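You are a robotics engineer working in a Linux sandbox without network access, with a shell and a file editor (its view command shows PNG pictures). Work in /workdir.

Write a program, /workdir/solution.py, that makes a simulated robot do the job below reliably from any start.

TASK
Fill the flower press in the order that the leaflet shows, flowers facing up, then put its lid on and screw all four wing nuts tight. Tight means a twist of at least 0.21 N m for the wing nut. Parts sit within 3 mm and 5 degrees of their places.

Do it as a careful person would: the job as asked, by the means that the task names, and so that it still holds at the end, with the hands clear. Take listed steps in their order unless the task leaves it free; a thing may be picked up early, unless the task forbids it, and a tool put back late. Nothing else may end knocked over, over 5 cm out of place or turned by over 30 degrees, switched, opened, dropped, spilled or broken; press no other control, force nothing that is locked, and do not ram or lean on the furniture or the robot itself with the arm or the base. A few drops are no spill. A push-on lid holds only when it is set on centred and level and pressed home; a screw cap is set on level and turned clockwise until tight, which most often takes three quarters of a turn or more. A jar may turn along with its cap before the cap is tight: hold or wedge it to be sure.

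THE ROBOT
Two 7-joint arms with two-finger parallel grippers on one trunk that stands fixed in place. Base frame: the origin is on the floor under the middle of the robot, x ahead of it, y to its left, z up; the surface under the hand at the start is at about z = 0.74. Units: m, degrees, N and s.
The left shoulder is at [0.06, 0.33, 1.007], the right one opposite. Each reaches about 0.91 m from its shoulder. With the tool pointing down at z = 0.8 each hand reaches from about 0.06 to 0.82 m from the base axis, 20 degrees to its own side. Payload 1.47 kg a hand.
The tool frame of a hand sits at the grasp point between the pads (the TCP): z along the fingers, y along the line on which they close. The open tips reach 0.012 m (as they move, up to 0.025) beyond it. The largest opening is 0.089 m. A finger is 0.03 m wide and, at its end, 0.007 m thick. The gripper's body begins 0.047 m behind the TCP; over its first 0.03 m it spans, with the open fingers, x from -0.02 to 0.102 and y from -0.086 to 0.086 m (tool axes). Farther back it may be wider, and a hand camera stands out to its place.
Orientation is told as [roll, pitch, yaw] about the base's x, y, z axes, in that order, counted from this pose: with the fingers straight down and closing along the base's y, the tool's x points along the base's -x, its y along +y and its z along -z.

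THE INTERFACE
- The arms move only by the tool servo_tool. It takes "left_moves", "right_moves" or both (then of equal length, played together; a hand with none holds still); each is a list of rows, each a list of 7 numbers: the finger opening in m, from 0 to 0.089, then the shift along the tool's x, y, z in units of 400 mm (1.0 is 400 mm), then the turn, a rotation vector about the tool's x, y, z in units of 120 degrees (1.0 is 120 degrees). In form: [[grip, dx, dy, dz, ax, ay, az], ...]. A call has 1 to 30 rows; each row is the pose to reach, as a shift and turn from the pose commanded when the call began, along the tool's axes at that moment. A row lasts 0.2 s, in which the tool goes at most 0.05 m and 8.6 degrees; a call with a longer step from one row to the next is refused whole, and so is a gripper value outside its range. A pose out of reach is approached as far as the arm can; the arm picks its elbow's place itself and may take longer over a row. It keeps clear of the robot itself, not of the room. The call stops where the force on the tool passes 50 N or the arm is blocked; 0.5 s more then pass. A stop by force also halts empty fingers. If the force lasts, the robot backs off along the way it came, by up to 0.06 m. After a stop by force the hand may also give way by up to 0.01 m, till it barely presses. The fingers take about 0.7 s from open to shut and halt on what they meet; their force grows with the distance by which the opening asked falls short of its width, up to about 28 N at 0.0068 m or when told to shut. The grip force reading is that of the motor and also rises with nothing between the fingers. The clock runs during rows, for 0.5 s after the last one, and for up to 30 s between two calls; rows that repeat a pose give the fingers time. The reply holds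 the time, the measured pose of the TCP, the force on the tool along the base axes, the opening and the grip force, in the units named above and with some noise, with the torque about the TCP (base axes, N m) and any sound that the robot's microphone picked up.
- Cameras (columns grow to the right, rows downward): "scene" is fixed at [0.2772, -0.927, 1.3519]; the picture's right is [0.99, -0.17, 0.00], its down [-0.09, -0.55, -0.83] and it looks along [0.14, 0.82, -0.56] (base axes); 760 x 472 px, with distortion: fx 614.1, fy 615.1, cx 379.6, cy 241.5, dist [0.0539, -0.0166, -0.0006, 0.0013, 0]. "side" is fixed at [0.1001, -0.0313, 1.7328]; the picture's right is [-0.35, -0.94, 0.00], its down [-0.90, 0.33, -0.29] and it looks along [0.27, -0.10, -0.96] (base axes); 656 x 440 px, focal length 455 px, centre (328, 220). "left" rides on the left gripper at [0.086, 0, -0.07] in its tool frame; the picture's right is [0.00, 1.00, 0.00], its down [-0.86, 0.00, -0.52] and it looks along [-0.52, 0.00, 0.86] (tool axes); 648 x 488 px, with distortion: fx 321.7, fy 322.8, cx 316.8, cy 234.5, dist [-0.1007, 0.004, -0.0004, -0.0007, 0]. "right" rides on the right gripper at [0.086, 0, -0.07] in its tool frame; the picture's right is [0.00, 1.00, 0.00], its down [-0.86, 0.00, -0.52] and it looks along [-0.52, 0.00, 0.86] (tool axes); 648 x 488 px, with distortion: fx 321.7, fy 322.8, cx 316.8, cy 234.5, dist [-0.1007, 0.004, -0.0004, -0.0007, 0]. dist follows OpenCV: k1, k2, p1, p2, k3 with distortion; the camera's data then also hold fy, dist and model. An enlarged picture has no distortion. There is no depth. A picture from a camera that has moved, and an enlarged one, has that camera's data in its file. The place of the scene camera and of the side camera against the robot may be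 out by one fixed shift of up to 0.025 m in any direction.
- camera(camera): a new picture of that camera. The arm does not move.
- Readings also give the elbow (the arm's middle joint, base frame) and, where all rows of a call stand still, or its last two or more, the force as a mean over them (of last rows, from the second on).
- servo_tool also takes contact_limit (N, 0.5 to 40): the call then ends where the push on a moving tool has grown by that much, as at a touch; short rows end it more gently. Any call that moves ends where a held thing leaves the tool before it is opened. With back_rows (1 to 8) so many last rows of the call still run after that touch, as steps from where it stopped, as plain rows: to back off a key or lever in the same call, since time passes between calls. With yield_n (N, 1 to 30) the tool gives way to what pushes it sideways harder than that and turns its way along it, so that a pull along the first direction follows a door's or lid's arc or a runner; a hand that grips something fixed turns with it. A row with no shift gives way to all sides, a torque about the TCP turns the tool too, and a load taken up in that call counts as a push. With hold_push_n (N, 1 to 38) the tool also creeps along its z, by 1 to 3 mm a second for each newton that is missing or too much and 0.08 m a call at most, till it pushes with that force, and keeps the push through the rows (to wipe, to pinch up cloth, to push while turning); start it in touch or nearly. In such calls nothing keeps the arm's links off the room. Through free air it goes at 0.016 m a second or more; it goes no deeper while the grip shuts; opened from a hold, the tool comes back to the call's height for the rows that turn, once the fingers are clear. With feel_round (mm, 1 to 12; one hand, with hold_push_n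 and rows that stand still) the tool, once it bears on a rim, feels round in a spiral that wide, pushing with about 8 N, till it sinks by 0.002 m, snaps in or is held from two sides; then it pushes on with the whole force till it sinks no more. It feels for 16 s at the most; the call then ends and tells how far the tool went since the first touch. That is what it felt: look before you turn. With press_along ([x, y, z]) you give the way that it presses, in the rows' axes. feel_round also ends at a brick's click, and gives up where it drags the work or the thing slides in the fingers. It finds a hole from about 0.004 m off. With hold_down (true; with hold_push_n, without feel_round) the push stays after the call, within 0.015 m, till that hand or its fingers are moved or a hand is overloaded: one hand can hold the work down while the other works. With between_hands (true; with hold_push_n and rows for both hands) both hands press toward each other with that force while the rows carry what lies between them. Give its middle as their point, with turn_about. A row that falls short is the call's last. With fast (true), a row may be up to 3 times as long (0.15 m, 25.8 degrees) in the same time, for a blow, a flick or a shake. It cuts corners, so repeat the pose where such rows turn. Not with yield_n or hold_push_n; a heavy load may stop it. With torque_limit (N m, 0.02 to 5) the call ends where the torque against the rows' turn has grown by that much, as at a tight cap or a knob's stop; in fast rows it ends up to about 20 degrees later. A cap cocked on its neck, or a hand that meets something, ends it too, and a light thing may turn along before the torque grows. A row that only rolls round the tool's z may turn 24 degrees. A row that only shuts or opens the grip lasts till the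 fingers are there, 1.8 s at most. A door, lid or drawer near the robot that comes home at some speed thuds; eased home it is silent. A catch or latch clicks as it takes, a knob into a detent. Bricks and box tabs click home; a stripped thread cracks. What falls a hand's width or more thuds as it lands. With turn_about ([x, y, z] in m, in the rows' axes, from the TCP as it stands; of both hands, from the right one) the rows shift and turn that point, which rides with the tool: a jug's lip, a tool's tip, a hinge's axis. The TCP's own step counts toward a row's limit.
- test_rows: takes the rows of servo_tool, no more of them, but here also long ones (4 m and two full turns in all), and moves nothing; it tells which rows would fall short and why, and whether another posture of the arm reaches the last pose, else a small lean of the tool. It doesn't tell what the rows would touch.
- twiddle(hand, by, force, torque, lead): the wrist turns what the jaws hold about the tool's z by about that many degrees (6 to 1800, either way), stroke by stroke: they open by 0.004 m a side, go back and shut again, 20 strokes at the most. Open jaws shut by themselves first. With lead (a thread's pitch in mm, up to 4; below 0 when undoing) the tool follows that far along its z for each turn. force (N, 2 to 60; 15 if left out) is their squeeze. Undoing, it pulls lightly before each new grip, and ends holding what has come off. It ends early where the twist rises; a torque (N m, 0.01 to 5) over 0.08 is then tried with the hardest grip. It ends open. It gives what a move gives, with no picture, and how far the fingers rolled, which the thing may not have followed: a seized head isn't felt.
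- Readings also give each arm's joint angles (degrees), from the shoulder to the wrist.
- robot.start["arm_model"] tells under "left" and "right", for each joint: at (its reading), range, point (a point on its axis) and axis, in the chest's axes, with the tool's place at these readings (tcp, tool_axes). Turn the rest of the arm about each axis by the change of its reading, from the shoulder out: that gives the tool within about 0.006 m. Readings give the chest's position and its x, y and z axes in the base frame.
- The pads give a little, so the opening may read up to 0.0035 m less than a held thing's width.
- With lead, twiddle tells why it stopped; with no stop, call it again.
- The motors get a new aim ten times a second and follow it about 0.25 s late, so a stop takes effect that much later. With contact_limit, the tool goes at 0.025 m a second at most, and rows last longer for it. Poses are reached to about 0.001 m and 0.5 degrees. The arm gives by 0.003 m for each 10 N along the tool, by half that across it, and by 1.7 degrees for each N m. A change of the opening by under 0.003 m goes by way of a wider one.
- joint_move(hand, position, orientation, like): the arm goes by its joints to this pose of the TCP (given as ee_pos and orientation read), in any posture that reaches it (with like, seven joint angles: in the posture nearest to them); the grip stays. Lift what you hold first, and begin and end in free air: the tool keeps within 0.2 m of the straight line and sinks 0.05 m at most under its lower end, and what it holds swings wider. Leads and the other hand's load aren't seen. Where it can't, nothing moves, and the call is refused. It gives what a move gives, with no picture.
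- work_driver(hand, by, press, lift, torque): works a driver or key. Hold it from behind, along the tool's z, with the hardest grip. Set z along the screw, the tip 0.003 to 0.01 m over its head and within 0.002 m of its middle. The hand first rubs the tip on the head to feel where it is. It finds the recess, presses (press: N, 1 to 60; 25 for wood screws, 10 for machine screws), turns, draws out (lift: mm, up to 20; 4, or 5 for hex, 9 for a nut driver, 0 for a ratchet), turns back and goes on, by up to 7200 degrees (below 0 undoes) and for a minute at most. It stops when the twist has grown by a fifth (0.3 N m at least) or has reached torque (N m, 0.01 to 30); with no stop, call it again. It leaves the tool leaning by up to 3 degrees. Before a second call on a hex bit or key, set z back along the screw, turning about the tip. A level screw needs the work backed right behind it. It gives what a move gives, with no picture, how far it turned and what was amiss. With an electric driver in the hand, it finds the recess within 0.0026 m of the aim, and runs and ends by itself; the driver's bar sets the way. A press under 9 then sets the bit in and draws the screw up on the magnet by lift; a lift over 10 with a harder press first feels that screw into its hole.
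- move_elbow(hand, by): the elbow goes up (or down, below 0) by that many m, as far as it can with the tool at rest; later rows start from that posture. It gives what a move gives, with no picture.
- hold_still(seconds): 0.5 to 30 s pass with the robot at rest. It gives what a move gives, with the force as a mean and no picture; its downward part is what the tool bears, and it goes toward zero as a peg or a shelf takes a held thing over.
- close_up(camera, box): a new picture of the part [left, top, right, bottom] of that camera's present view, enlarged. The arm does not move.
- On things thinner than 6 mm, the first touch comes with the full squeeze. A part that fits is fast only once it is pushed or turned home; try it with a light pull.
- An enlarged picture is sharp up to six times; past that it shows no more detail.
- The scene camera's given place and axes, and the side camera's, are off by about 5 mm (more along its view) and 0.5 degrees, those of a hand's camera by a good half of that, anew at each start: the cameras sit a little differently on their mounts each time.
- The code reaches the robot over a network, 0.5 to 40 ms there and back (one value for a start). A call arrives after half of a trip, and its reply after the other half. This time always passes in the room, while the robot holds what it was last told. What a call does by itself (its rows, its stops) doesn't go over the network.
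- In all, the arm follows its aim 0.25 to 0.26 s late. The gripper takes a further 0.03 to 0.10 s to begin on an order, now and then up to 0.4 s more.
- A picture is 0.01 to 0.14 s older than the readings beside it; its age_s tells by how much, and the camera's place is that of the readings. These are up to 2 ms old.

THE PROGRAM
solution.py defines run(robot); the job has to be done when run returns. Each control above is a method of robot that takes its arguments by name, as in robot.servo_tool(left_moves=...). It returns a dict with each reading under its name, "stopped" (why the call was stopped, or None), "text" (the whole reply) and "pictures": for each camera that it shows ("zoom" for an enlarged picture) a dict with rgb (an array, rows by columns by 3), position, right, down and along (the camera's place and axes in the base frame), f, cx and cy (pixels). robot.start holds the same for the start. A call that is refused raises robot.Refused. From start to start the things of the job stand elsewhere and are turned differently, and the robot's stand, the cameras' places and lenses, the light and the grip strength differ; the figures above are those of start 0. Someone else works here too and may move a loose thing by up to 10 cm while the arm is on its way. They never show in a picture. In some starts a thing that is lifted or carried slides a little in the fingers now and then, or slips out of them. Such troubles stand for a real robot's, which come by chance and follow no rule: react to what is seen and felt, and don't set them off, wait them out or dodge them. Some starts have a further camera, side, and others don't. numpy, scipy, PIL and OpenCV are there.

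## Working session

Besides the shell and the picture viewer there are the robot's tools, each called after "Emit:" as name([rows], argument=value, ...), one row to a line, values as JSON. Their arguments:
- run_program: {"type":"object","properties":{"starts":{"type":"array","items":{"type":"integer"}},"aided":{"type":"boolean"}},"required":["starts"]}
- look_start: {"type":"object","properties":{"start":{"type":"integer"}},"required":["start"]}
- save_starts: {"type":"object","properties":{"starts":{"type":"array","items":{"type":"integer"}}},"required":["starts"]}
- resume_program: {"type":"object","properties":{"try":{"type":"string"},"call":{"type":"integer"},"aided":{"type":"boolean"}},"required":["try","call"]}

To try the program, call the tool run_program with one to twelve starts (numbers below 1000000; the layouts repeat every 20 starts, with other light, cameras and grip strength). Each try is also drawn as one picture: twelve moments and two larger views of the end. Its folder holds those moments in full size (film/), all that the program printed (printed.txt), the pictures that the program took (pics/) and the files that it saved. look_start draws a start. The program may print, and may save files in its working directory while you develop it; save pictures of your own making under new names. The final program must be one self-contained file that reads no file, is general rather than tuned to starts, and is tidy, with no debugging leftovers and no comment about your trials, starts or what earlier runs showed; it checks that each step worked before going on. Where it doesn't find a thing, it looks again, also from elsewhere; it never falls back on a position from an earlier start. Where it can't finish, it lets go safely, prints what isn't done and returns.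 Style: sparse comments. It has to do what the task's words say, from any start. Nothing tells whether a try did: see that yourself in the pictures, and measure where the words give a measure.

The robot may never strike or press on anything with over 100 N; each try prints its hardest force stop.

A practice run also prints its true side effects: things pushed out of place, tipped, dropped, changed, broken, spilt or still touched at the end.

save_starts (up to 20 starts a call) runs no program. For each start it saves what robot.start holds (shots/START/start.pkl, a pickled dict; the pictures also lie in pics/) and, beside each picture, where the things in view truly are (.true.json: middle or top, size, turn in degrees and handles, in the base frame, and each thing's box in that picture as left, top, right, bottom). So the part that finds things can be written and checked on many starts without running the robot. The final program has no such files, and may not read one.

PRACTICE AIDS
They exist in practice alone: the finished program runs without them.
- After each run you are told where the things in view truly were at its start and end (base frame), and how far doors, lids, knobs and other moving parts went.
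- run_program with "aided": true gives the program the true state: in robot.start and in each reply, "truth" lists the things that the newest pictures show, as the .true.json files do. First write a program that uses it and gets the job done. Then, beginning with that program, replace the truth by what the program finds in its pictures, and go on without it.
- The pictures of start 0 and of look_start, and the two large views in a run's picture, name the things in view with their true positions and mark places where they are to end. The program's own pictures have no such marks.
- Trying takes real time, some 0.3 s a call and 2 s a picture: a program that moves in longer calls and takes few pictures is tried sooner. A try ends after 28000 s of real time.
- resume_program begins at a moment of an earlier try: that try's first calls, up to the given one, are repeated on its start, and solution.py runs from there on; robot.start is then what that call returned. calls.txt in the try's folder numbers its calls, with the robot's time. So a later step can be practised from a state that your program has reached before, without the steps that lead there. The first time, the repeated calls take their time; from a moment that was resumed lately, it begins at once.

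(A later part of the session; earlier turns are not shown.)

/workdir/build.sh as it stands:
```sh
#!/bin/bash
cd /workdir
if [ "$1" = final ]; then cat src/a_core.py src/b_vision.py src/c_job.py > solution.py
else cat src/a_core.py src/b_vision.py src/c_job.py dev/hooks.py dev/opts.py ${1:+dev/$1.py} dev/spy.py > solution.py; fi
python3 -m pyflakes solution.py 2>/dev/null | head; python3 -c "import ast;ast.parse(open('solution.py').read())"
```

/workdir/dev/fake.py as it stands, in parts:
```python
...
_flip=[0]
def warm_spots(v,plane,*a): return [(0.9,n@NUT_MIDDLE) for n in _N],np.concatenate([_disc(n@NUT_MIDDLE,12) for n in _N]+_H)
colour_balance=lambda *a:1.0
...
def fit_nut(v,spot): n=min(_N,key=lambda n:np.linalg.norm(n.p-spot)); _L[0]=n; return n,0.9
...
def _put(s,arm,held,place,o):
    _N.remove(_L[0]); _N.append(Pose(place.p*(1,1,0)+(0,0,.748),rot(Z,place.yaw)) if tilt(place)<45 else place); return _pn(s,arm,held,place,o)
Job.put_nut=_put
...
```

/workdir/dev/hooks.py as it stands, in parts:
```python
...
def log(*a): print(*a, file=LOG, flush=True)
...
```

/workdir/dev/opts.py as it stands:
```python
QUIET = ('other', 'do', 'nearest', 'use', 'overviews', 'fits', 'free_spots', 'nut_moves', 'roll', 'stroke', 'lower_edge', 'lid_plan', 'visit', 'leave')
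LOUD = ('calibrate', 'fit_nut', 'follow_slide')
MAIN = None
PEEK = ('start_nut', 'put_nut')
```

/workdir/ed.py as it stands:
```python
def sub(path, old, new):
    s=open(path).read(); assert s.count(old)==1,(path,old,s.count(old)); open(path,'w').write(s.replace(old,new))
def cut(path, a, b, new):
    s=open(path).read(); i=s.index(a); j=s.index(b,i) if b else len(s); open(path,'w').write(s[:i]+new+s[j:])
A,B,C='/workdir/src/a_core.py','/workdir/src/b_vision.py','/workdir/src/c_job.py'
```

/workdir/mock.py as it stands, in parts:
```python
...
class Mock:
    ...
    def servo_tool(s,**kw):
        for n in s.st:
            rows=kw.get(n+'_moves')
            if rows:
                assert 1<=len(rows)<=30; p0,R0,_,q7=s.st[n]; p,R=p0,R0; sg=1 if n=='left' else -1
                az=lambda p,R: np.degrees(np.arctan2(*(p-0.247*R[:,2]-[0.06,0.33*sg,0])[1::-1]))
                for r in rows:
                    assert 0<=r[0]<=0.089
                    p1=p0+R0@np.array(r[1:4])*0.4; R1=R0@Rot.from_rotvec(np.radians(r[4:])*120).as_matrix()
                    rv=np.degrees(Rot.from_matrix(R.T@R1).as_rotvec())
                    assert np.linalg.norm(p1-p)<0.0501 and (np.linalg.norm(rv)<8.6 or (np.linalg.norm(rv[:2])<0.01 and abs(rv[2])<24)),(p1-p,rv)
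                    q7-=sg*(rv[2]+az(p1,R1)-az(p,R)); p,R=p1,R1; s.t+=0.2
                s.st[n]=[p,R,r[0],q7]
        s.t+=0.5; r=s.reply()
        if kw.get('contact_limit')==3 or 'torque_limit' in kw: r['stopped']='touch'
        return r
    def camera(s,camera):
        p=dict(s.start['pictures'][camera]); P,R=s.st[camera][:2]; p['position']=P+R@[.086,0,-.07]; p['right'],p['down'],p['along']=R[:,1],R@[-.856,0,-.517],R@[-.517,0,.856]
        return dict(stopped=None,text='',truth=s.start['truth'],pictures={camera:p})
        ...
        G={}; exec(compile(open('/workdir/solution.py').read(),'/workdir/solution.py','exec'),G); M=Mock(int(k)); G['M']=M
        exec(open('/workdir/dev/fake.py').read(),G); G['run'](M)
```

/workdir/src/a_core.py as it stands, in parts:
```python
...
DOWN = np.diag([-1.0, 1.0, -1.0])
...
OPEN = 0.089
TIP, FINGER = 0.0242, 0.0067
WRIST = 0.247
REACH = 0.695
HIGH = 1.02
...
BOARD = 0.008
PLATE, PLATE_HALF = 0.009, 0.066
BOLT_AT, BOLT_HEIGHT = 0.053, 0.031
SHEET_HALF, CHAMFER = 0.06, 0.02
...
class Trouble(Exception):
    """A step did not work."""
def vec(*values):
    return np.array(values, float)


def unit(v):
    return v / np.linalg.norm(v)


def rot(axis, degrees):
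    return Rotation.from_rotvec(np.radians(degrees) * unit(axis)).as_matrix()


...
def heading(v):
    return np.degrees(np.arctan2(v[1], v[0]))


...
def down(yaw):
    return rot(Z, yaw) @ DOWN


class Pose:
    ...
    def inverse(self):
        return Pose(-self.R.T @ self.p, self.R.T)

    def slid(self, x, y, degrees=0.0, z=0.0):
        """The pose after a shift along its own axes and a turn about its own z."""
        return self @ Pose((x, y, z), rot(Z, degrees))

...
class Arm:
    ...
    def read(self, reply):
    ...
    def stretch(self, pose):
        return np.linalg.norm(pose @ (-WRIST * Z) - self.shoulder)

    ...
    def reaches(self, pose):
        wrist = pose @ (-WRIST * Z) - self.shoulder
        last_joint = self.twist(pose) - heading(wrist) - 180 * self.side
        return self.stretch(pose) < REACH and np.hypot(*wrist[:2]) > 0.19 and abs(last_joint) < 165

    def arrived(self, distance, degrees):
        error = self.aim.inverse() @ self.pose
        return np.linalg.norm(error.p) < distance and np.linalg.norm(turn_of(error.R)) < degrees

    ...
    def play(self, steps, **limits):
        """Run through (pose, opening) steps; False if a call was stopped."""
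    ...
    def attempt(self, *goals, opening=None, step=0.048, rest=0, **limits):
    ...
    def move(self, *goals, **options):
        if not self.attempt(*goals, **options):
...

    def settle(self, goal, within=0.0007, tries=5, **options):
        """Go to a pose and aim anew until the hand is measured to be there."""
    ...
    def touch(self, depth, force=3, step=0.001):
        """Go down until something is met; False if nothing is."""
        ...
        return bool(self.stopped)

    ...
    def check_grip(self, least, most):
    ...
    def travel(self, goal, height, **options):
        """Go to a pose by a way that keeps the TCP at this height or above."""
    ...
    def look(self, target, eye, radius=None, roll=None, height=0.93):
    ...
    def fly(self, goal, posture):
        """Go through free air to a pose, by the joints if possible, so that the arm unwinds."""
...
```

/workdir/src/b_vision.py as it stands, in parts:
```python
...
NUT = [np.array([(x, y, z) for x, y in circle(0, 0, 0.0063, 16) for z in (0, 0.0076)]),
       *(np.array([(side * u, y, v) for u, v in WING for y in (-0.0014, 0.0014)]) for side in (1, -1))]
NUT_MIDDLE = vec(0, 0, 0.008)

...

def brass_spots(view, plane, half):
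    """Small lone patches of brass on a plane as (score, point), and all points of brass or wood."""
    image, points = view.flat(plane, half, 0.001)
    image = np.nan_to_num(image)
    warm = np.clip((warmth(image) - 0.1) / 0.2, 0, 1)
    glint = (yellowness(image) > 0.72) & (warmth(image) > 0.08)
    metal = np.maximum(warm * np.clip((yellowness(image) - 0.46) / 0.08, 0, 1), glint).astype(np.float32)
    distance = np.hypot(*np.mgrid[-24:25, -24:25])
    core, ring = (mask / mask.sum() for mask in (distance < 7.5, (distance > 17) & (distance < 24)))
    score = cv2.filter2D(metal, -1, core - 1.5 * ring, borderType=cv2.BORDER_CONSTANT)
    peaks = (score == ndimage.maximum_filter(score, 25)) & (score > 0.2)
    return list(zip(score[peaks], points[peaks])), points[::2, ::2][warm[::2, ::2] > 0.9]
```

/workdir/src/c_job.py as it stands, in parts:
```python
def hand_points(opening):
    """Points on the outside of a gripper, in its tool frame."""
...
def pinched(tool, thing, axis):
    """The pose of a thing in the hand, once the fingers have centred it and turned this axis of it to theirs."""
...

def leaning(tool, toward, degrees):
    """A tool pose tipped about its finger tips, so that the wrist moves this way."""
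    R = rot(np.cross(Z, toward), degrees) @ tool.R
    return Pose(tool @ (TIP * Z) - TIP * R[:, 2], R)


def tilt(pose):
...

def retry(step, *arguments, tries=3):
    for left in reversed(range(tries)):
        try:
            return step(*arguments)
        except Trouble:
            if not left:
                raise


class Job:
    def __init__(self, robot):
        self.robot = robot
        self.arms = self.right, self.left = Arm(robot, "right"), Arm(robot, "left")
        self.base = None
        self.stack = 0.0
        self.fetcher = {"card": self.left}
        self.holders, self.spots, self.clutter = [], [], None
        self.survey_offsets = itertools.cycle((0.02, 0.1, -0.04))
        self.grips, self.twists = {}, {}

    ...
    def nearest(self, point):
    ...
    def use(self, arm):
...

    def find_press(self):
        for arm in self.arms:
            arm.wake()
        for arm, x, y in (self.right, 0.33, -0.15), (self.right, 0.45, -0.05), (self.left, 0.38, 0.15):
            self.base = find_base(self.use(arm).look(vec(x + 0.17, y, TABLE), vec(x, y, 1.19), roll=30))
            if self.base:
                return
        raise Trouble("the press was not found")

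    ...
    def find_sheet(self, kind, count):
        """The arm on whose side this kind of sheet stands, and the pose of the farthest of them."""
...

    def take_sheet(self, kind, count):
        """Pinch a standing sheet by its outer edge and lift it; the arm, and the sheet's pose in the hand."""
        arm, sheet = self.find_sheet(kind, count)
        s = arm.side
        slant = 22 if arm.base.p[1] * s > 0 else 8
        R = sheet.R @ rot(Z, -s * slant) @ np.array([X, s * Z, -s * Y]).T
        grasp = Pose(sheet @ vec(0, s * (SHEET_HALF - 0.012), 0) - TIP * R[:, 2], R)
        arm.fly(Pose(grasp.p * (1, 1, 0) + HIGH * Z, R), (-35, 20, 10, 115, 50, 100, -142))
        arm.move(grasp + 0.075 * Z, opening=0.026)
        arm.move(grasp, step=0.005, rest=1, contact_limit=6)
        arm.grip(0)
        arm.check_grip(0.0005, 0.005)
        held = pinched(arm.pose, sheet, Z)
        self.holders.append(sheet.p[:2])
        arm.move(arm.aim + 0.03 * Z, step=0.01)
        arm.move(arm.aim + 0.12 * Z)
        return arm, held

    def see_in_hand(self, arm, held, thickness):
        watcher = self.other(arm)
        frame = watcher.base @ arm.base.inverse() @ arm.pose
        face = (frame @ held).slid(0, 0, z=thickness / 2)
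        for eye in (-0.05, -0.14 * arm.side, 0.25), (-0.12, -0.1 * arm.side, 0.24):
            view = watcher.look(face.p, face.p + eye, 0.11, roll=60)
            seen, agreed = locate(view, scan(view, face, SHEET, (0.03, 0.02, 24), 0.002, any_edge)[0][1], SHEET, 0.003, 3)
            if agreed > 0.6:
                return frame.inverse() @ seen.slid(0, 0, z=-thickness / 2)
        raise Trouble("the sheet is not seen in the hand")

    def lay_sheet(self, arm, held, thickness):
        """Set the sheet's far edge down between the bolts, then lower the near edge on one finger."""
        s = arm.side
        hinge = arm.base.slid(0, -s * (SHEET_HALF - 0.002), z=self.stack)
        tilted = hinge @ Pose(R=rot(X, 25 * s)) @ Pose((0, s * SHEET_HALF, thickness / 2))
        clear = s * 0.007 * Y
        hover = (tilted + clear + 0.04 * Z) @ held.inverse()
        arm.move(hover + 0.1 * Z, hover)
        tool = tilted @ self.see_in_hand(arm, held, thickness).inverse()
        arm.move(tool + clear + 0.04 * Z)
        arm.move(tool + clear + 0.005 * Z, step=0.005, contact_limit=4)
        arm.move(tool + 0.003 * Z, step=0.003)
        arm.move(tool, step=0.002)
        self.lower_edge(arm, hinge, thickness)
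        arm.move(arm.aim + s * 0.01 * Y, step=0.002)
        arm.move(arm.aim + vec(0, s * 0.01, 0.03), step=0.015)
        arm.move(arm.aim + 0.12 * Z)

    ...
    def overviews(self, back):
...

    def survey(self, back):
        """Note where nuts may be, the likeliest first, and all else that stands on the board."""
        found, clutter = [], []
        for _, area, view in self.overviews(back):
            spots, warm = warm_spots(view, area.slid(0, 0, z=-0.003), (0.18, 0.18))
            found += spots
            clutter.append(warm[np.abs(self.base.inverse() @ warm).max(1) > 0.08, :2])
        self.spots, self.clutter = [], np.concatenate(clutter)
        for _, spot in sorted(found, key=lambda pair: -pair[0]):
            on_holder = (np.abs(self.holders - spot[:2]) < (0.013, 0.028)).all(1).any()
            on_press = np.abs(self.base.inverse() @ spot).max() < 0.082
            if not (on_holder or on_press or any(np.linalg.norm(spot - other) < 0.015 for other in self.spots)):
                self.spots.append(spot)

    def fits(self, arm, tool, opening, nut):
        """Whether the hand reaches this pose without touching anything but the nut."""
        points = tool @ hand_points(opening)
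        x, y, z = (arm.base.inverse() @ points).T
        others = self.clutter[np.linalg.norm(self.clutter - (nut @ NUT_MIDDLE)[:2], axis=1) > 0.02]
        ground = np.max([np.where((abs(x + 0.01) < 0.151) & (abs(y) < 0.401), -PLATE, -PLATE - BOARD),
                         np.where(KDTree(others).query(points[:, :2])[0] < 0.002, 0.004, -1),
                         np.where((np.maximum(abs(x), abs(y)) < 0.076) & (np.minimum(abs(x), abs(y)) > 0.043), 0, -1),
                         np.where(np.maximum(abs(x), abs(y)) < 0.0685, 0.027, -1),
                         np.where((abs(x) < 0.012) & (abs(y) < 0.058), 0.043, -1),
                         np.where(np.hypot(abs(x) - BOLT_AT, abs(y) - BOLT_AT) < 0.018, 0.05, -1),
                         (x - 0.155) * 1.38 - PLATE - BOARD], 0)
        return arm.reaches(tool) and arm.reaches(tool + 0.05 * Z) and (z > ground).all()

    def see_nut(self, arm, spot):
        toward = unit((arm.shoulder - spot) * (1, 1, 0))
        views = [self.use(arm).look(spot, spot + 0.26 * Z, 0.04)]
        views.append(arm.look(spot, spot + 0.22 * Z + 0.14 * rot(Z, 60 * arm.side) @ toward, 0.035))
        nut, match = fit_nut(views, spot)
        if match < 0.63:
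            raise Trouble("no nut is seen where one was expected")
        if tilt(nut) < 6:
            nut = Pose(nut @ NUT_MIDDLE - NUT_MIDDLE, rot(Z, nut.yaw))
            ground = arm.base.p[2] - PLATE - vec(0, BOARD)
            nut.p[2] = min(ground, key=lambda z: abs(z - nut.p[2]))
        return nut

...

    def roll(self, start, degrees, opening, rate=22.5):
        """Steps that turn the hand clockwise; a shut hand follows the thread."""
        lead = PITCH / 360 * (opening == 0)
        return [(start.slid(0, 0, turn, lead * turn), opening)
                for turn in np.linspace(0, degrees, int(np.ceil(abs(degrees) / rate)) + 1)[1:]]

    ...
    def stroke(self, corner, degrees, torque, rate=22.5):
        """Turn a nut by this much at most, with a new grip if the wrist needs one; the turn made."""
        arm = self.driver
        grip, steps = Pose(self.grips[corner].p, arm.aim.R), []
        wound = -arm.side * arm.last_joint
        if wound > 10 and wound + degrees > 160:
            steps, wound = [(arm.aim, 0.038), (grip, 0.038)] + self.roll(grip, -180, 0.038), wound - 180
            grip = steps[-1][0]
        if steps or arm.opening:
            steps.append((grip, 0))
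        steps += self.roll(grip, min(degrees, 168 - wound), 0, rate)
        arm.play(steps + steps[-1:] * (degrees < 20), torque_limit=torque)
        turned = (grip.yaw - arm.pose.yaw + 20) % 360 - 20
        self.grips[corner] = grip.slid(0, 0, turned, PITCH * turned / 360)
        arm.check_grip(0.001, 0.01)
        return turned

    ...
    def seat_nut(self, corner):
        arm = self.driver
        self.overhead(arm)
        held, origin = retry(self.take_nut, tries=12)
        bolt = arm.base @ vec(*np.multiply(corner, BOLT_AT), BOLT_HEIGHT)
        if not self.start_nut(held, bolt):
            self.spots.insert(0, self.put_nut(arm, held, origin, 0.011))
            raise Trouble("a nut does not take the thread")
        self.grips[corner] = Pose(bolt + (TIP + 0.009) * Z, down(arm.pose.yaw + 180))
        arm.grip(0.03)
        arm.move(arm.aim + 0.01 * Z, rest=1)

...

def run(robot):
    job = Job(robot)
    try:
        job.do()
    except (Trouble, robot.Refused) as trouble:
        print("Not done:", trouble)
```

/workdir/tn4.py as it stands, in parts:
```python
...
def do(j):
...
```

```bash
cd /workdir
python3 - <<'EOF'
from ed import *
cut(C,'    def survey(self','    def roll(self','''    def survey(self, back):
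        """Note where nuts may be, the likeliest first, and all else that stands on the board."""
        found, clutter = [], []
        for _, area, view in self.overviews(back):
            spots, warm = brass_spots(view, area.slid(0, 0, z=-0.003), (0.172, 0.18))
            x, y, _ = (self.base.inverse() @ warm).T
            clutter.append(warm[(np.maximum(abs(x), abs(y)) > 0.08) & (x > -0.185), :2])
            for score, spot in spots:
                if np.abs(self.base.inverse() @ spot).max() < 0.07:
                    spot = spot + (view.camera.p - spot) * 0.035 / (view.camera.p - spot)[2]
                found.append((score, spot))
        plain, doubtful, self.clutter = [], [], np.concatenate(clutter)
        for _, spot in sorted(found, key=lambda pair: -pair[0]):
            known = plain + doubtful + [grip.p for grip in self.grips.values()]
            if all(np.linalg.norm((spot - other)[:2]) > 0.018 for other in known):
                on_holder = (np.abs(self.holders - spot[:2]) < (0.013, 0.028)).all(1).any()
                (doubtful if on_holder or np.abs(self.base.inverse() @ spot).max() < 0.082 else plain).append(spot)
        self.spots = plain or doubtful[:6]

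    def see_nut(self, arm, spot):
        above = self.use(arm).look(spot, spot + 0.26 * Z, 0.04)
        roomy = unit((arm.shoulder + vec(0.42, -0.08 * arm.side, 0) - spot) * (1, 1, 0))
        sides = [rot(Z, turn) @ roomy for turn in (0, 60, -60)]
        sides.sort(key=lambda side: np.abs(self.base.inverse() @ (spot + 0.035 * side))[:2].max() < PLATE_HALF)
        for side in sides[:2]:
            nut, match = fit_nut([above, arm.look(spot, spot + 0.22 * Z + 0.14 * side, 0.035)], spot)
            if not 0.4 < match < 0.65:
                break
        if match < 0.65:
            raise Trouble("no nut is seen where one was expected")
        if tilt(nut) < 6:
            nut = Pose(nut @ NUT_MIDDLE - NUT_MIDDLE, rot(Z, nut.yaw))
        grounds = arm.base.p[2] + vec(-PLATE - BOARD, -PLATE, self.stack + PLATE)
        gap = min(grounds - (nut @ np.concatenate(NUT))[:, 2].min(), key=abs)
        return nut + gap * (abs(gap) < 0.003) * Z

    def fits(self, arm, tool, opening):
        """Whether the hand reaches this pose without touching anything."""
        if not (arm.reaches(tool) and arm.reaches(tool + 0.05 * Z)):
            return False
        points = tool @ hand_points(opening)
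        x, y, z = (arm.base.inverse() @ points).T
        outer, inner = np.maximum(abs(x), abs(y)), np.minimum(abs(x), abs(y))
        heights = [((abs(x + 0.01) < 0.151) & (abs(y) < 0.401), -PLATE),
                   (self.obstacles.query(points[:, :2])[0] < 0.002, 0.008),
                   ((np.abs(points[:, None, :2] - self.holders) < (0.011, 0.025)).all(2).any(1), 0.004),
                   ((outer < 0.076) & (inner > 0.043), 0),
                   (outer < 0.0685, 0.026),
                   ((abs(x) < 0.011) & (abs(y) < 0.057), 0.042),
                   (np.hypot(abs(x) - BOLT_AT, abs(y) - BOLT_AT) < 0.005, BOLT_HEIGHT + 0.002),
                   (x > 0.155, (x - 0.155) * 1.38 - PLATE - BOARD)]
        heights += [(np.linalg.norm((points - grip.p)[:, :2], axis=1) < 0.017, 0.045) for grip in self.grips.values()]
        return (z > -PLATE - BOARD).all() and not any((where & (z < height)).any() for where, height in heights)

    def free_spots(self, near):
        grid = self.base @ np.array([(x, y, -PLATE) for x in np.arange(-0.13, 0.1, 0.02) for y in np.arange(-0.36, 0.37, 0.02)])
        away = np.linalg.norm((grid - self.driver.shoulder)[:, :2], axis=1)
        free = (self.obstacles.query(grid[:, :2])[0] > 0.04) & (np.abs(self.base.inverse() @ grid).max(1) > 0.11)
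        return sorted(grid[free & (away > 0.36) & (away < 0.62)], key=lambda spot: np.linalg.norm(spot - near))

    def driver_grips(self, nut):
        """Grips that bring a nut on: (tool pose, opening, attitude to put it down in, or None if it is ready)."""
        if tilt(nut) < 45:
            for off, flip in itertools.product((0, 10, -10), (0, 180)):
                yield nut @ Pose((0, 0, TIP + 0.0098), down(flip + off)), 0.011, None
            return
        # A lying nut is pinched across its wing tips with the corners of the fingers, and tipped up in the air.
        level = Pose(nut @ WING_TIPS, rot(Z, heading(nut.R[:, 2])))
        if -0.3 < level.R[:, 0] @ unit((self.driver.shoulder - nut.p) * (1, 1, 0)) < 0.5:
            R = rot(Y, 55) @ DOWN
            attitude = rot(level.R[:, 1], -min(86, tilt(nut) - 10)) @ nut.R
            yield level @ Pose(-R @ vec(-0.013, 0, TIP - 0.002), R), 0.038, attitude

    def moving_grips(self, arm, nut):
        """Grips that only serve to take a nut to a better place."""
        if tilt(nut) > 45:
            level = Pose(nut @ WING_TIPS, rot(Z, heading(nut.R[:, 2])))
            for lean, shift, flip in itertools.product((0, 15, 25), (0, 0.01, -0.01), (0, 180)):
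                tool = level @ Pose((shift, 0, TIP - 0.0025), down(flip))
                yield leaning(tool, level.R[:, 0] * np.sign(-shift or 1), lean), 0.038, nut.R
            return
        leans = [(arm.shoulder - nut.p, lean) for lean in (0, 4, 8, 14, 20, 26)]
        leans += [(nut.p - self.base.p, lean) for lean in (10, 20)]
        for (off, shift), (toward, lean), flip in itertools.product(
                itertools.product((0, 10, -10, 30, -30), (0, 0.012, -0.012)), leans, (0, 180)):
            tool = nut @ Pose(R=down(flip + off)) @ Pose((shift, 0, -TIP - 0.0108))
            yield leaning(tool, toward, lean), 0.011 if abs(off) < 20 else 0.023, rot(Z, nut.yaw)

    def place_for(self, arm, held, opening, attitude, near):
        """Where to put a held nut down so that the driving hand can go on with it."""
        shape = np.concatenate([*NUT, held.inverse() @ hand_points(opening)]) @ attitude.T
        for spot, turn in itertools.product(self.free_spots(near), (0, 30, -30, 60, -60, 90, -90, 135, -135, 180)):
            place = Pose(spot - shape[:, 2].min() * Z, rot(Z, turn) @ attitude)
            settled = place if tilt(place) > 60 else Pose(spot, rot(Z, place.yaw))
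            if (self.fits(arm, place @ held.inverse() + 0.001 * Z, opening)
                    and any(self.fits(self.driver, tool + 0.001 * Z, width) for tool, width, _ in self.driver_grips(settled))):
                return place
        return None

    def nut_plan(self, nut, seer):
        """An arm, its pose and opening at the nut, and where it puts the nut down (None: on a bolt)."""
        middle = nut @ NUT_MIDDLE
        self.obstacles = KDTree(self.clutter[np.linalg.norm(self.clutter - middle[:2], axis=1) > 0.022])
        ways = [(seer, self.driver_grips(nut))] * (seer is self.driver)
        ways += [(arm, self.moving_grips(arm, nut)) for arm in (seer, self.other(seer))]
        for arm, grips in ways:
            for tool, opening, attitude in grips:
                tried = any(np.allclose(tool.R, other.R, atol=0.1) and np.allclose(tool.p, other.p, atol=0.005)
                            for other in self.tried)
                if not tried and self.fits(arm, tool + 0.0005 * Z, opening):
                    if attitude is None:
                        return arm, tool, opening, None
                    place = self.place_for(arm, pinched_nut(tool, nut), opening, attitude, middle)
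                    if place:
                        return arm, tool, opening, place
        raise Trouble("a nut lies where no hand can take it")

    def pick_nut(self, arm, tool, opening, nut):
        self.tried.append(tool)
        self.use(arm).travel(tool + 0.02 * Z, 0.9, opening=opening)
        arm.move(tool + 0.003 * Z, step=0.005, contact_limit=6)
        arm.settle(tool, 0.0008, 3, step=0.003)
        if tilt(nut) > 105:
            arm.touch(0.002, 1.5)
        arm.grip(0)
        arm.check_grip(*((0.001, 0.005) if tilt(nut) < 45 else (0.024, 0.033)))
        held = pinched_nut(arm.pose, nut)
        self.tried, self.clutter = [], self.obstacles.data
        arm.move(arm.aim + 0.02 * Z, step=0.008)
        return held

    def put_nut(self, arm, held, place, opening):
        arm.travel(place @ held.inverse() + 0.008 * Z, 0.85)
        arm.touch(0.012, 2)
        arm.grip(opening)
        arm.move(arm.aim + 0.03 * Z, step=0.008)
        self.spots.insert(0, place @ NUT_MIDDLE)

    def take_nut(self):
        """Bring a nut upright into the driving hand, by way of a free spot if need be; its pose in the hand and before."""
        if not self.spots:
            self.survey(next(self.survey_offsets))
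        for _ in range(8):
            if not self.spots:
                break
            spot = self.spots.pop(0)
            seer = self.driver if self.driver.reaches(Pose(spot + 0.08 * Z, down(180))) else self.nearest(spot)
            nut = self.see_nut(seer, spot)
            arm, tool, opening, place = self.nut_plan(nut, seer)
            held = self.pick_nut(arm, tool, opening, nut)
            if place is None:
                return held, nut
            self.put_nut(arm, held, place, opening)
        raise Trouble("no further nut could be taken")

''')
sub(C,"self.spots.insert(0, self.put_nut(arm, held, origin, 0.011))","self.put_nut(arm, held, origin, 0.011)")
sub(C,"self.holders, self.spots, self.clutter = [], [], None","self.holders, self.spots, self.tried = [], [], []\n        self.clutter = self.obstacles = None")
sub(C,"def leaning(",'''def pinched_nut(tool, nut):
    return pinched(tool, nut, Y if tilt(nut) < 45 else X)


def leaning(''')
sub(B,"NUT_MIDDLE = vec(0, 0, 0.008)","NUT_MIDDLE, WING_TIPS = vec(0, 0, 0.008), vec(0, 0, 0.0124)")
# retry becomes a method that frees the hands first
cut(C,'def retry(','class Job','')
sub(C,"    def find_press(self):",'''    def let_go(self):
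        """Set down what the hands hold, and lift them clear."""
        for arm in self.arms:
            if arm.opening == 0 and arm.width > 0.001:
                arm.touch(0.3, 3, 0.005)
                arm.grip(min(arm.width + 0.015, OPEN))
            if arm.aim.p[2] < 0.88:
                arm.attempt(Pose(arm.aim.p * (1, 1, 0) + 0.9 * Z, arm.aim.R), step=0.02)

    def retry(self, step, *arguments, tries=3):
        for left in reversed(range(tries)):
            try:
                return step(*arguments)
            except Trouble:
                if not left:
                    raise
                self.let_go()

    def find_press(self):''')
s=open(C).read().replace(' retry(',' self.retry(').replace('def self.retry','def retry'); open(C,'w').write(s)
cut(C,'    def take_sheet(self','    def see_in_hand','''    def tilted_place(self, arm, thickness):
        """The line on which a sheet's far edge is set down, and the sheet's pose as it gets there."""
        hinge = arm.base.slid(0, -arm.side * (SHEET_HALF - 0.002), z=self.stack)
        return hinge, hinge @ Pose(R=rot(X, 25 * arm.side)) @ Pose((0, arm.side * SHEET_HALF, thickness / 2))

    def sheet_grip(self, arm, sheet):
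        """A tool pose at the outer edge of a standing sheet, such that the press is in reach too."""
        def grip(slant, lower):
            R = rot(Z, -s * slant) @ np.array([X, s * Z, -s * Y]).T
            return Pose(vec(-lower, s * (SHEET_HALF - 0.012), 0) - TIP * R[:, 2], R)

        s, place = arm.side, self.tilted_place(arm, 0)[1]
        ways = [(8, 0), (14, 0)] * (arm.base.p[1] * s <= 0) + [(22, 0), (26, 0), (26, 0.01), (30, 0.01), (30, 0.02), (34, 0.02)]
        return sheet @ min((grip(*way) for way in ways),
                           key=lambda grip: max(REACH, arm.stretch(sheet @ grip), arm.stretch(place @ grip)))

    def take_sheet(self, kind, count):
        """Pinch a standing sheet and lift it; the arm, and the sheet's pose in the hand."""
        arm, sheet = self.find_sheet(kind, count)
        grasp = self.sheet_grip(arm, sheet)
        arm.fly(arm.within_reach(Pose(grasp.p * (1, 1, 0) + HIGH * Z, grasp.R)), (-35, 20, 10, 115, 50, 100, -142))
        arm.move(Pose(grasp.p * (1, 1, 0) + (sheet.p[2] + 0.085) * Z, grasp.R), opening=0.026)
        arm.move(grasp, step=0.005, rest=1, contact_limit=6)
        arm.grip(0)
        arm.check_grip(0.0005, 0.005)
        held = pinched(arm.pose, sheet, Z)
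        self.holders.append(sheet.p[:2])
        arm.move(arm.aim + 0.03 * Z, step=0.01)
        arm.move(arm.aim + 0.12 * Z)
        return arm, held

''')
sub(C,"""        hinge = arm.base.slid(0, -s * (SHEET_HALF - 0.002), z=self.stack)
        tilted = hinge @ Pose(R=rot(X, 25 * s)) @ Pose((0, s * SHEET_HALF, thickness / 2))
        clear""","""        hinge, tilted = self.tilted_place(arm, thickness)
        clear""")
sub(A,"    def arrived(self",'''    def within_reach(self, pose):
        """The pose, drawn toward the shoulder as far as need be."""
        return pose + max(0, self.stretch(pose) - REACH) * unit(self.shoulder - pose @ (-WRIST * Z))

    def arrived(self''')
cut(C,'def run(robot)',None,'''def run(robot):
    job = Job(robot)
    try:
        job.do()
    except (Trouble, robot.Refused) as trouble:
        print("Not done:", trouble)
        job.let_go()
''')
sub('dev/opts.py',"'nut_moves'","'driver_grips', 'moving_grips', 'place_for', 'retry', 'tilted_place'")
sub('dev/fake.py',"def warm_spots(","def brass_spots(")
sub('dev/fake.py',"""_N.append(Pose(place.p*(1,1,0)+(0,0,.748),rot(Z,place.yaw)) if tilt(place)<45 else place)""","""_N.append(Pose(place.p*(1,1,0)+(0,0,.748),rot(Z,place.yaw)) if tilt(place)<45 else Pose(place.p*(1,1,0)+(0,0,.7573),rot(Z,heading(place.R[:,2])+90)@rot(X,119)))""")
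sub('mock.py',"""or 'torque_limit' in kw: r['stopped']='touch'""",""": r['stopped']='touch'
        r['right_moment']=[0,0,0.4]""")
EOF
grep -n "retry" src/c_job.py; ./build.sh; for k in $(seq 0 19); do python3 mock.py $k > /tmp/o.txt 2>&1; echo "== $k $(cat /tmp/o.txt | tail -2 | cut -c1-200) $(grep -c put_nut /tmp/mock/log.txt) $(grep -c TROUBLE /tmp/mock/log.txt) $(tail -1 /tmp/mock/log.txt)"; cp /tmp/mock/log.txt /tmp/mock/log$k.txt; done
```

```text
65:    def retry(self, step, *arguments, tries=3):
227:        arm, held = self.retry(self.take_sheet, kind, count)
289:        arm, held, place = self.retry(self.take_lid)
527:        held, origin = self.retry(self.take_nut, tries=12)
555:            self.retry(self.seat_nut, corner, tries=4)
== 0 TypeError: can't multiply sequence by non-int of type 'numpy.bool' 0 0 END t87 real 1 calls 47
== 1 TypeError: can't multiply sequence by non-int of type 'numpy.bool' 0 0 END t87 real 1 calls 47
== 2 TypeError: can't multiply sequence by non-int of type 'numpy.bool' 0 0 END t87 real 1 calls 47
== 3 TypeError: can't multiply sequence by non-int of type 'numpy.bool' 0 0 END t77 real 1 calls 44
== 4 TypeError: can't multiply sequence by non-int of type 'numpy.bool' 0 0 END t87 real 1 calls 47
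== 5 TypeError: can't multiply sequence by non-int of type 'numpy.bool' 0 0 END t88 real 1 calls 47
== 6 TypeError: can't multiply sequence by non-int of type 'numpy.bool' 0 0 END t87 real 0 calls 47
== 7 TypeError: can't multiply sequence by non-int of type 'numpy.bool' 0 0 END t87 real 1 calls 47
== 8 TypeError: can't multiply sequence by non-int of type 'numpy.bool' 0 0 END t87 real 1 calls 47
== 9 TypeError: can't multiply sequence by non-int of type 'numpy.bool' 0 0 END t88 real 1 calls 47
== 10 TypeError: can't multiply sequence by non-int of type 'numpy.bool' 0 0 END t80 real 1 calls 44
== 11 TypeError: can't multiply sequence by non-int of type 'numpy.bool' 0 0 END t79 real 1 calls 44
== 12 TypeError: can't multiply sequence by non-int of type 'numpy.bool' 0 0 END t87 real 0 calls 47
== 13 TypeError: can't multiply sequence by non-int of type 'numpy.bool' 0 0 END t87 real 1 calls 47
== 14 TypeError: can't multiply sequence by non-int of type 'numpy.bool' 0 0 END t79 real 1 calls 44
== 15 TypeError: can't multiply sequence by non-int of type 'numpy.bool' 0 0 END t87 real 1 calls 47
== 16 TypeError: can't multiply sequence by non-int of type 'numpy.bool' 0 0 END t79 real 1 calls 44
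== 17 TypeError: can't multiply sequence by non-int of type 'numpy.bool' 0 0 END t87 real 1 calls 47
== 18 TypeError: can't multiply sequence by non-int of type 'numpy.bool' 0 0 END t88 real 1 calls 47
== 19 TypeError: can't multiply sequence by non-int of type 'numpy.bool' 0 0 END t87 real 0 calls 47
```

```bash
cd /workdir && python3 - <<'EOF'
from ed import *
sub(C,"""        ways = [(8, 0), (14, 0)] * (arm.base.p[1] * s <= 0) + [(22, 0), (26, 0), (26, 0.01), (30, 0.01), (30, 0.02), (34, 0.02)]
""","""        ways = [(22, 0), (26, 0), (26, 0.01), (30, 0.01), (30, 0.02), (34, 0.02)]
        if arm.base.p[1] * s <= 0:
            ways = [(8, 0), (14, 0), (14, 0.01)] + ways
""")
EOF
cat > mockall.sh <<'EOF'
for k in ${@:-$(seq 0 19)}; do python3 mock.py $k > /tmp/o.txt 2>&1; echo "== $k $(cat /tmp/o.txt | tail -2 | cut -c1-200) puts $(grep -c ' put_nut (' /tmp/mock/log.txt) trouble $(grep -c TROUBLE /tmp/mock/log.txt) $(tail -1 /tmp/mock/log.txt)"; cp /tmp/mock/log.txt /tmp/mock/log$k.txt; done
EOF
./build.sh; bash mockall.sh
```

```text
== 0 TypeError: can't multiply sequence by non-int of type 'numpy.bool' puts 0 trouble 0 END t475 real 3 calls 260
== 1 TypeError: can't multiply sequence by non-int of type 'numpy.bool' puts 1 trouble 0 END t511 real 3 calls 281
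== 2 TypeError: can't multiply sequence by non-int of type 'numpy.bool' puts 0 trouble 0 END t475 real 3 calls 260
== 3 TypeError: can't multiply sequence by non-int of type 'numpy.bool' puts 1 trouble 0 END t502 real 3 calls 277
== 4 TypeError: can't multiply sequence by non-int of type 'numpy.bool' puts 1 trouble 0 END t512 real 3 calls 280
== 5 TypeError: can't multiply sequence by non-int of type 'numpy.bool' puts 0 trouble 0 END t477 real 2 calls 261
== 6 TypeError: can't multiply sequence by non-int of type 'numpy.bool' puts 0 trouble 0 END t475 real 3 calls 260
== 7 TypeError: can't multiply sequence by non-int of type 'numpy.bool' puts 0 trouble 0 END t475 real 3 calls 260
== 8 TypeError: can't multiply sequence by non-int of type 'numpy.bool' puts 0 trouble 0 END t481 real 2 calls 261
== 9 TypeError: can't multiply sequence by non-int of type 'numpy.bool' puts 0 trouble 0 END t475 real 2 calls 260
== 10 TypeError: can't multiply sequence by non-int of type 'numpy.bool' puts 0 trouble 0 END t474 real 2 calls 257
== 11 TypeError: can't multiply sequence by non-int of type 'numpy.bool' puts 0 trouble 0 END t470 real 2 calls 257
== 12 TypeError: can't multiply sequence by non-int of type 'numpy.bool' puts 0 trouble 0 END t475 real 2 calls 260
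== 13 TypeError: can't multiply sequence by non-int of type 'numpy.bool' puts 1 trouble 0 END t514 real 2 calls 280
== 14 TypeError: can't multiply sequence by non-int of type 'numpy.bool' puts 1 trouble 0 END t489 real 2 calls 271
== 15 TypeError: can't multiply sequence by non-int of type 'numpy.bool' puts 1 trouble 0 END t513 real 2 calls 281
== 16 TypeError: can't multiply sequence by non-int of type 'numpy.bool' puts 1 trouble 0 END t488 real 2 calls 271
== 17 TypeError: can't multiply sequence by non-int of type 'numpy.bool' puts 0 trouble 0 END t477 real 2 calls 260
== 18 TypeError: can't multiply sequence by non-int of type 'numpy.bool' puts 0 trouble 0 END t486 real 3 calls 261
== 19 TypeError: can't multiply sequence by non-int of type 'numpy.bool' puts 0 trouble 0 END t476 real 2 calls 260
```

```bash
cd /workdir && python3 - <<'EOF'
from ed import *
sub(C,"arm.play(steps + steps[-1:] * (degrees < 20), torque_limit=torque)","arm.play(steps + steps[-1:], torque_limit=torque)")
EOF
./build.sh; bash mockall.sh; grep -h "nut_plan" /tmp/mock/log{3,4,7,8,9,15}.txt | grep -v "None)$" | cut -c1-220; grep -h "sheet_grip" /tmp/mock/log10.txt | cut -c1-200
```

```text
== 0  puts 0 trouble 0 END t798 real 4 calls 423
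== 1  puts 3 trouble 0 END t899 real 5 calls 480
== 2  puts 0 trouble 0 END t798 real 4 calls 423
== 3  puts 1 trouble 0 END t817 real 3 calls 440
== 4  puts 1 trouble 0 END t840 real 6 calls 444
== 5  puts 0 trouble 0 END t822 real 5 calls 427
== 6  puts 0 trouble 0 END t803 real 4 calls 424
== 7  puts 2 trouble 0 END t841 real 4 calls 452
== 8  puts 2 trouble 0 END t850 real 3 calls 454
== 9  puts 1 trouble 0 END t827 real 4 calls 438
== 10  puts 0 trouble 0 END t799 real 4 calls 421
== 11  puts 0 trouble 0 END t786 real 3 calls 420
== 12  puts 1 trouble 0 END t834 real 5 calls 443
== 13  puts 1 trouble 0 END t836 real 5 calls 443
== 14  puts 2 trouble 0 END t831 real 5 calls 448
== 15  puts 1 trouble 0 END t833 real 4 calls 444
== 16  puts 2 trouble 0 END t844 real 4 calls 450
== 17  puts 0 trouble 0 END t808 real 5 calls 423
== 18  puts 0 trouble 0 END t808 real 3 calls 424
== 19  puts 0 trouble 0 END t796 real 4 calls 423
  #238 t419 nut_plan (P(641.0,84.0,748.0|0.0,0.0,-68.0) left) -> (left P(641.0,84.0,783.0|100.7,149.2,0.0) 0.011 P(570.0,5.0,748.0|0.0,0.0,-68.0))
  #241 t430 nut_plan (P(699.0,143.0,748.0|0.0,0.0,-58.0) left) -> (left P(699.0,143.0,783.0|87.3,157.4,0.0) 0.011 P(530.0,65.0,748.0|0.0,0.0,-58.0))
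  #331 t636 nut_plan (P(314.0,215.8,746.3|72.0,-64.8,-64.8) right) -> (right P(291.7,213.5,768.0|179.8,9.4,0.0) 0.038 P(350.0,205.0,754.3|56.2,-86.6,-86.6))
  #345 t657 nut_plan (P(350.0,205.0,757.5|72.2,-111.2,-65.5) right) -> (right P(330.3,213.8,774.8|147.3,-31.3,76.7) 0.038 P(350.0,205.0,753.7|21.2,-32.7,-110.4))
  #270 t499 nut_plan (P(304.9,86.3,749.5|96.7,-79.7,-47.0) right) -> (right P(294.2,84.3,765.2|179.2,17.3,0.0) 0.038 P(350.0,85.0,757.5|76.3,-107.0,-63.0))
  #285 t522 nut_plan (P(350.0,85.0,757.5|76.3,-107.0,-63.0) right) -> (right P(329.6,92.0,774.8|150.3,-25.1,78.2) 0.038 P(350.0,85.0,753.7|22.3,-31.3,-105.6))
  #269 t494 nut_plan (P(258.9,227.8,749.5|83.2,-99.1,-58.4) right) -> (right P(237.6,231.5,766.8|155.1,-13.6,80.7) 0.038 P(360.0,175.0,753.7|24.1,-28.7,-96.9))
  #241 t428 nut_plan (P(514.0,266.0,748.0|0.0,0.0,-79.0) left) -> (left P(514.0,266.0,783.0|114.5,138.9,0.0) 0.011 P(420.0,165.0,748.0|0.0,0.0,-79.0))
  #44 t80 sheet_grip (left P(660.0,140.0,808.0|0.0,-90.0,0.0)) -> P(660.0,212.0,811.4|75.1,-75.1,65.3)
  #69 t125 sheet_grip (right P(665.0,-360.0,808.0|0.0,-90.0,0.0)) -> P(665.0,-429.8,808.6|-88.0,-88.0,-55.0)
  #94 t170 sheet_grip (left P(660.0,140.0,808.0|0.0,-90.0,0.0)) -> P(660.0,212.0,811.4|75.1,-75.1,65.3)
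  #119 t214 sheet_grip (right P(590.0,-500.0,808.0|0.0,-90.0,0.0)) -> P(590.0,-569.0,800.1|-90.7,-90.7,-52.4)
  #144 t260 sheet_grip (left P(660.0,140.0,808.0|0.0,-90.0,0.0)) -> P(660.0,212.0,811.4|75.1,-75.1,65.3)
  #169 t305 sheet_grip (right P(515.0,-375.0,808.0|0.0,-90.0,0.0)) -> P(515.0,-445.4,817.1|-85.2,-85.2,-57.4)
```

```bash
cd /workdir && python3 - <<'EOF'
from ed import *
sub(C,"""        if -0.3 < level.R[:, 0] @ unit((self.driver.shoulder - nut.p) * (1, 1, 0)) < 0.5:
""","""        wings = level.R[:, 0]
        if -0.3 < wings @ unit((self.driver.shoulder - nut.p) * (1, 1, 0)) < 0.5 and (nut.p + 0.22 * wings)[0] > 0.32:
""")
sub(A,"""        return self.stretch(pose) < REACH and np.hypot(*wrist[:2]) > 0.19 and abs(last_joint) < 165
""","""        clear = wrist[0] > 0.13 and min(np.hypot(wrist[0], wrist[1] + y) for y in (0, 0.66 * self.side)) > 0.2
        return self.stretch(pose) < REACH and clear and abs(last_joint) < 165
""")
EOF
./build.sh; bash mockall.sh 5 7 8 9 17; grep -h "nut_plan" /tmp/mock/log{7,8,9}.txt | grep -v "None)$" | cut -c1-220; sed -n '/def start_nut/,/def visit/p' src/c_job.py; grep -n "add_lid\|seat_nut\|take_nut" runs/021_start48/log.txt | head -3;  grep -n "add_lid" runs/021_start49/log.txt
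```

```text
== 5  puts 0 trouble 0 END t822 real 5 calls 427
== 7  puts 2 trouble 0 END t849 real 5 calls 453
== 8  puts 2 trouble 0 END t849 real 4 calls 454
== 9  puts 2 trouble 0 END t851 real 3 calls 453
== 17  puts 0 trouble 0 END t808 real 3 calls 423
  #331 t636 nut_plan (P(314.0,215.8,746.3|72.0,-64.8,-64.8) right) -> (right P(291.7,213.5,768.0|179.8,9.4,0.0) 0.038 P(350.0,205.0,754.3|83.5,39.8,39.8))
  #345 t659 nut_plan (P(350.0,205.0,757.5|109.8,52.4,30.8) right) -> (right P(366.8,191.4,774.8|-42.2,-119.2,-22.0) 0.038 P(350.0,205.0,753.7|21.9,31.8,107.5))
  #270 t499 nut_plan (P(304.9,86.3,749.5|96.7,-79.7,-47.0) right) -> (right P(294.2,84.3,765.2|179.2,17.3,0.0) 0.038 P(350.0,85.0,757.5|107.9,57.4,33.8))
  #285 t524 nut_plan (P(350.0,85.0,757.5|107.9,57.4,33.8) right) -> (right P(367.9,72.9,774.8|-36.9,-120.6,-19.2) 0.038 P(350.0,85.0,753.7|30.3,16.1,54.4))
  #269 t494 nut_plan (P(258.9,227.8,749.5|83.2,-99.1,-58.4) right) -> (right P(248.2,229.7,765.2|179.3,-15.7,0.0) 0.038 P(360.0,175.0,757.5|114.7,36.2,21.3))
  #284 t519 nut_plan (P(360.0,175.0,757.5|114.7,36.2,21.3) right) -> (right P(372.4,157.3,774.8|-59.1,-113.5,-30.8) 0.038 P(360.0,175.0,753.7|32.0,10.1,34.0))
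    def start_nut(self, held, bolt):
        """Set the held nut on a bolt and turn it; whether the thread has drawn it down."""
        arm = self.driver
        R = down(heading(bolt - arm.shoulder) + 180 * arm.side + 140)
        above = Pose(bolt + 0.003 * Z - R @ held.p, R)
        arm.travel(above + 0.008 * Z, 0.85)
        for _ in range(2):
            arm.settle(above, 0.0006, step=0.004, contact_limit=6)
            if not arm.touch(0.007):
                return False
            arm.press(4)
            first = arm.pose.p[2]
            if (arm.pose @ held).p[2] < bolt[2] - 0.0008:
                break
        arm.press(4, self.roll(arm.aim, 280, 0, 14), torque_limit=0.15)
        arm.check_grip(0.001, 0.005)
        return first - arm.pose.p[2] > 0.0003

    def visit(self, corner):
92:#230 t430 add_lid () -> None
100:TROUBLE in take_nut no nut is seen where one was expected q [-25 -18  -3 119  -1  79 -57] [ 16 -23  52 147  15  31 -90]
106: #258 t487 take_nut () -> (P(-0.5,0.0,34.0|0.0,-179.9,0.0) P(566.4,-271.5,748.4|0.0,0.0,40.8))
93:#230 t436 add_lid () -> None
```

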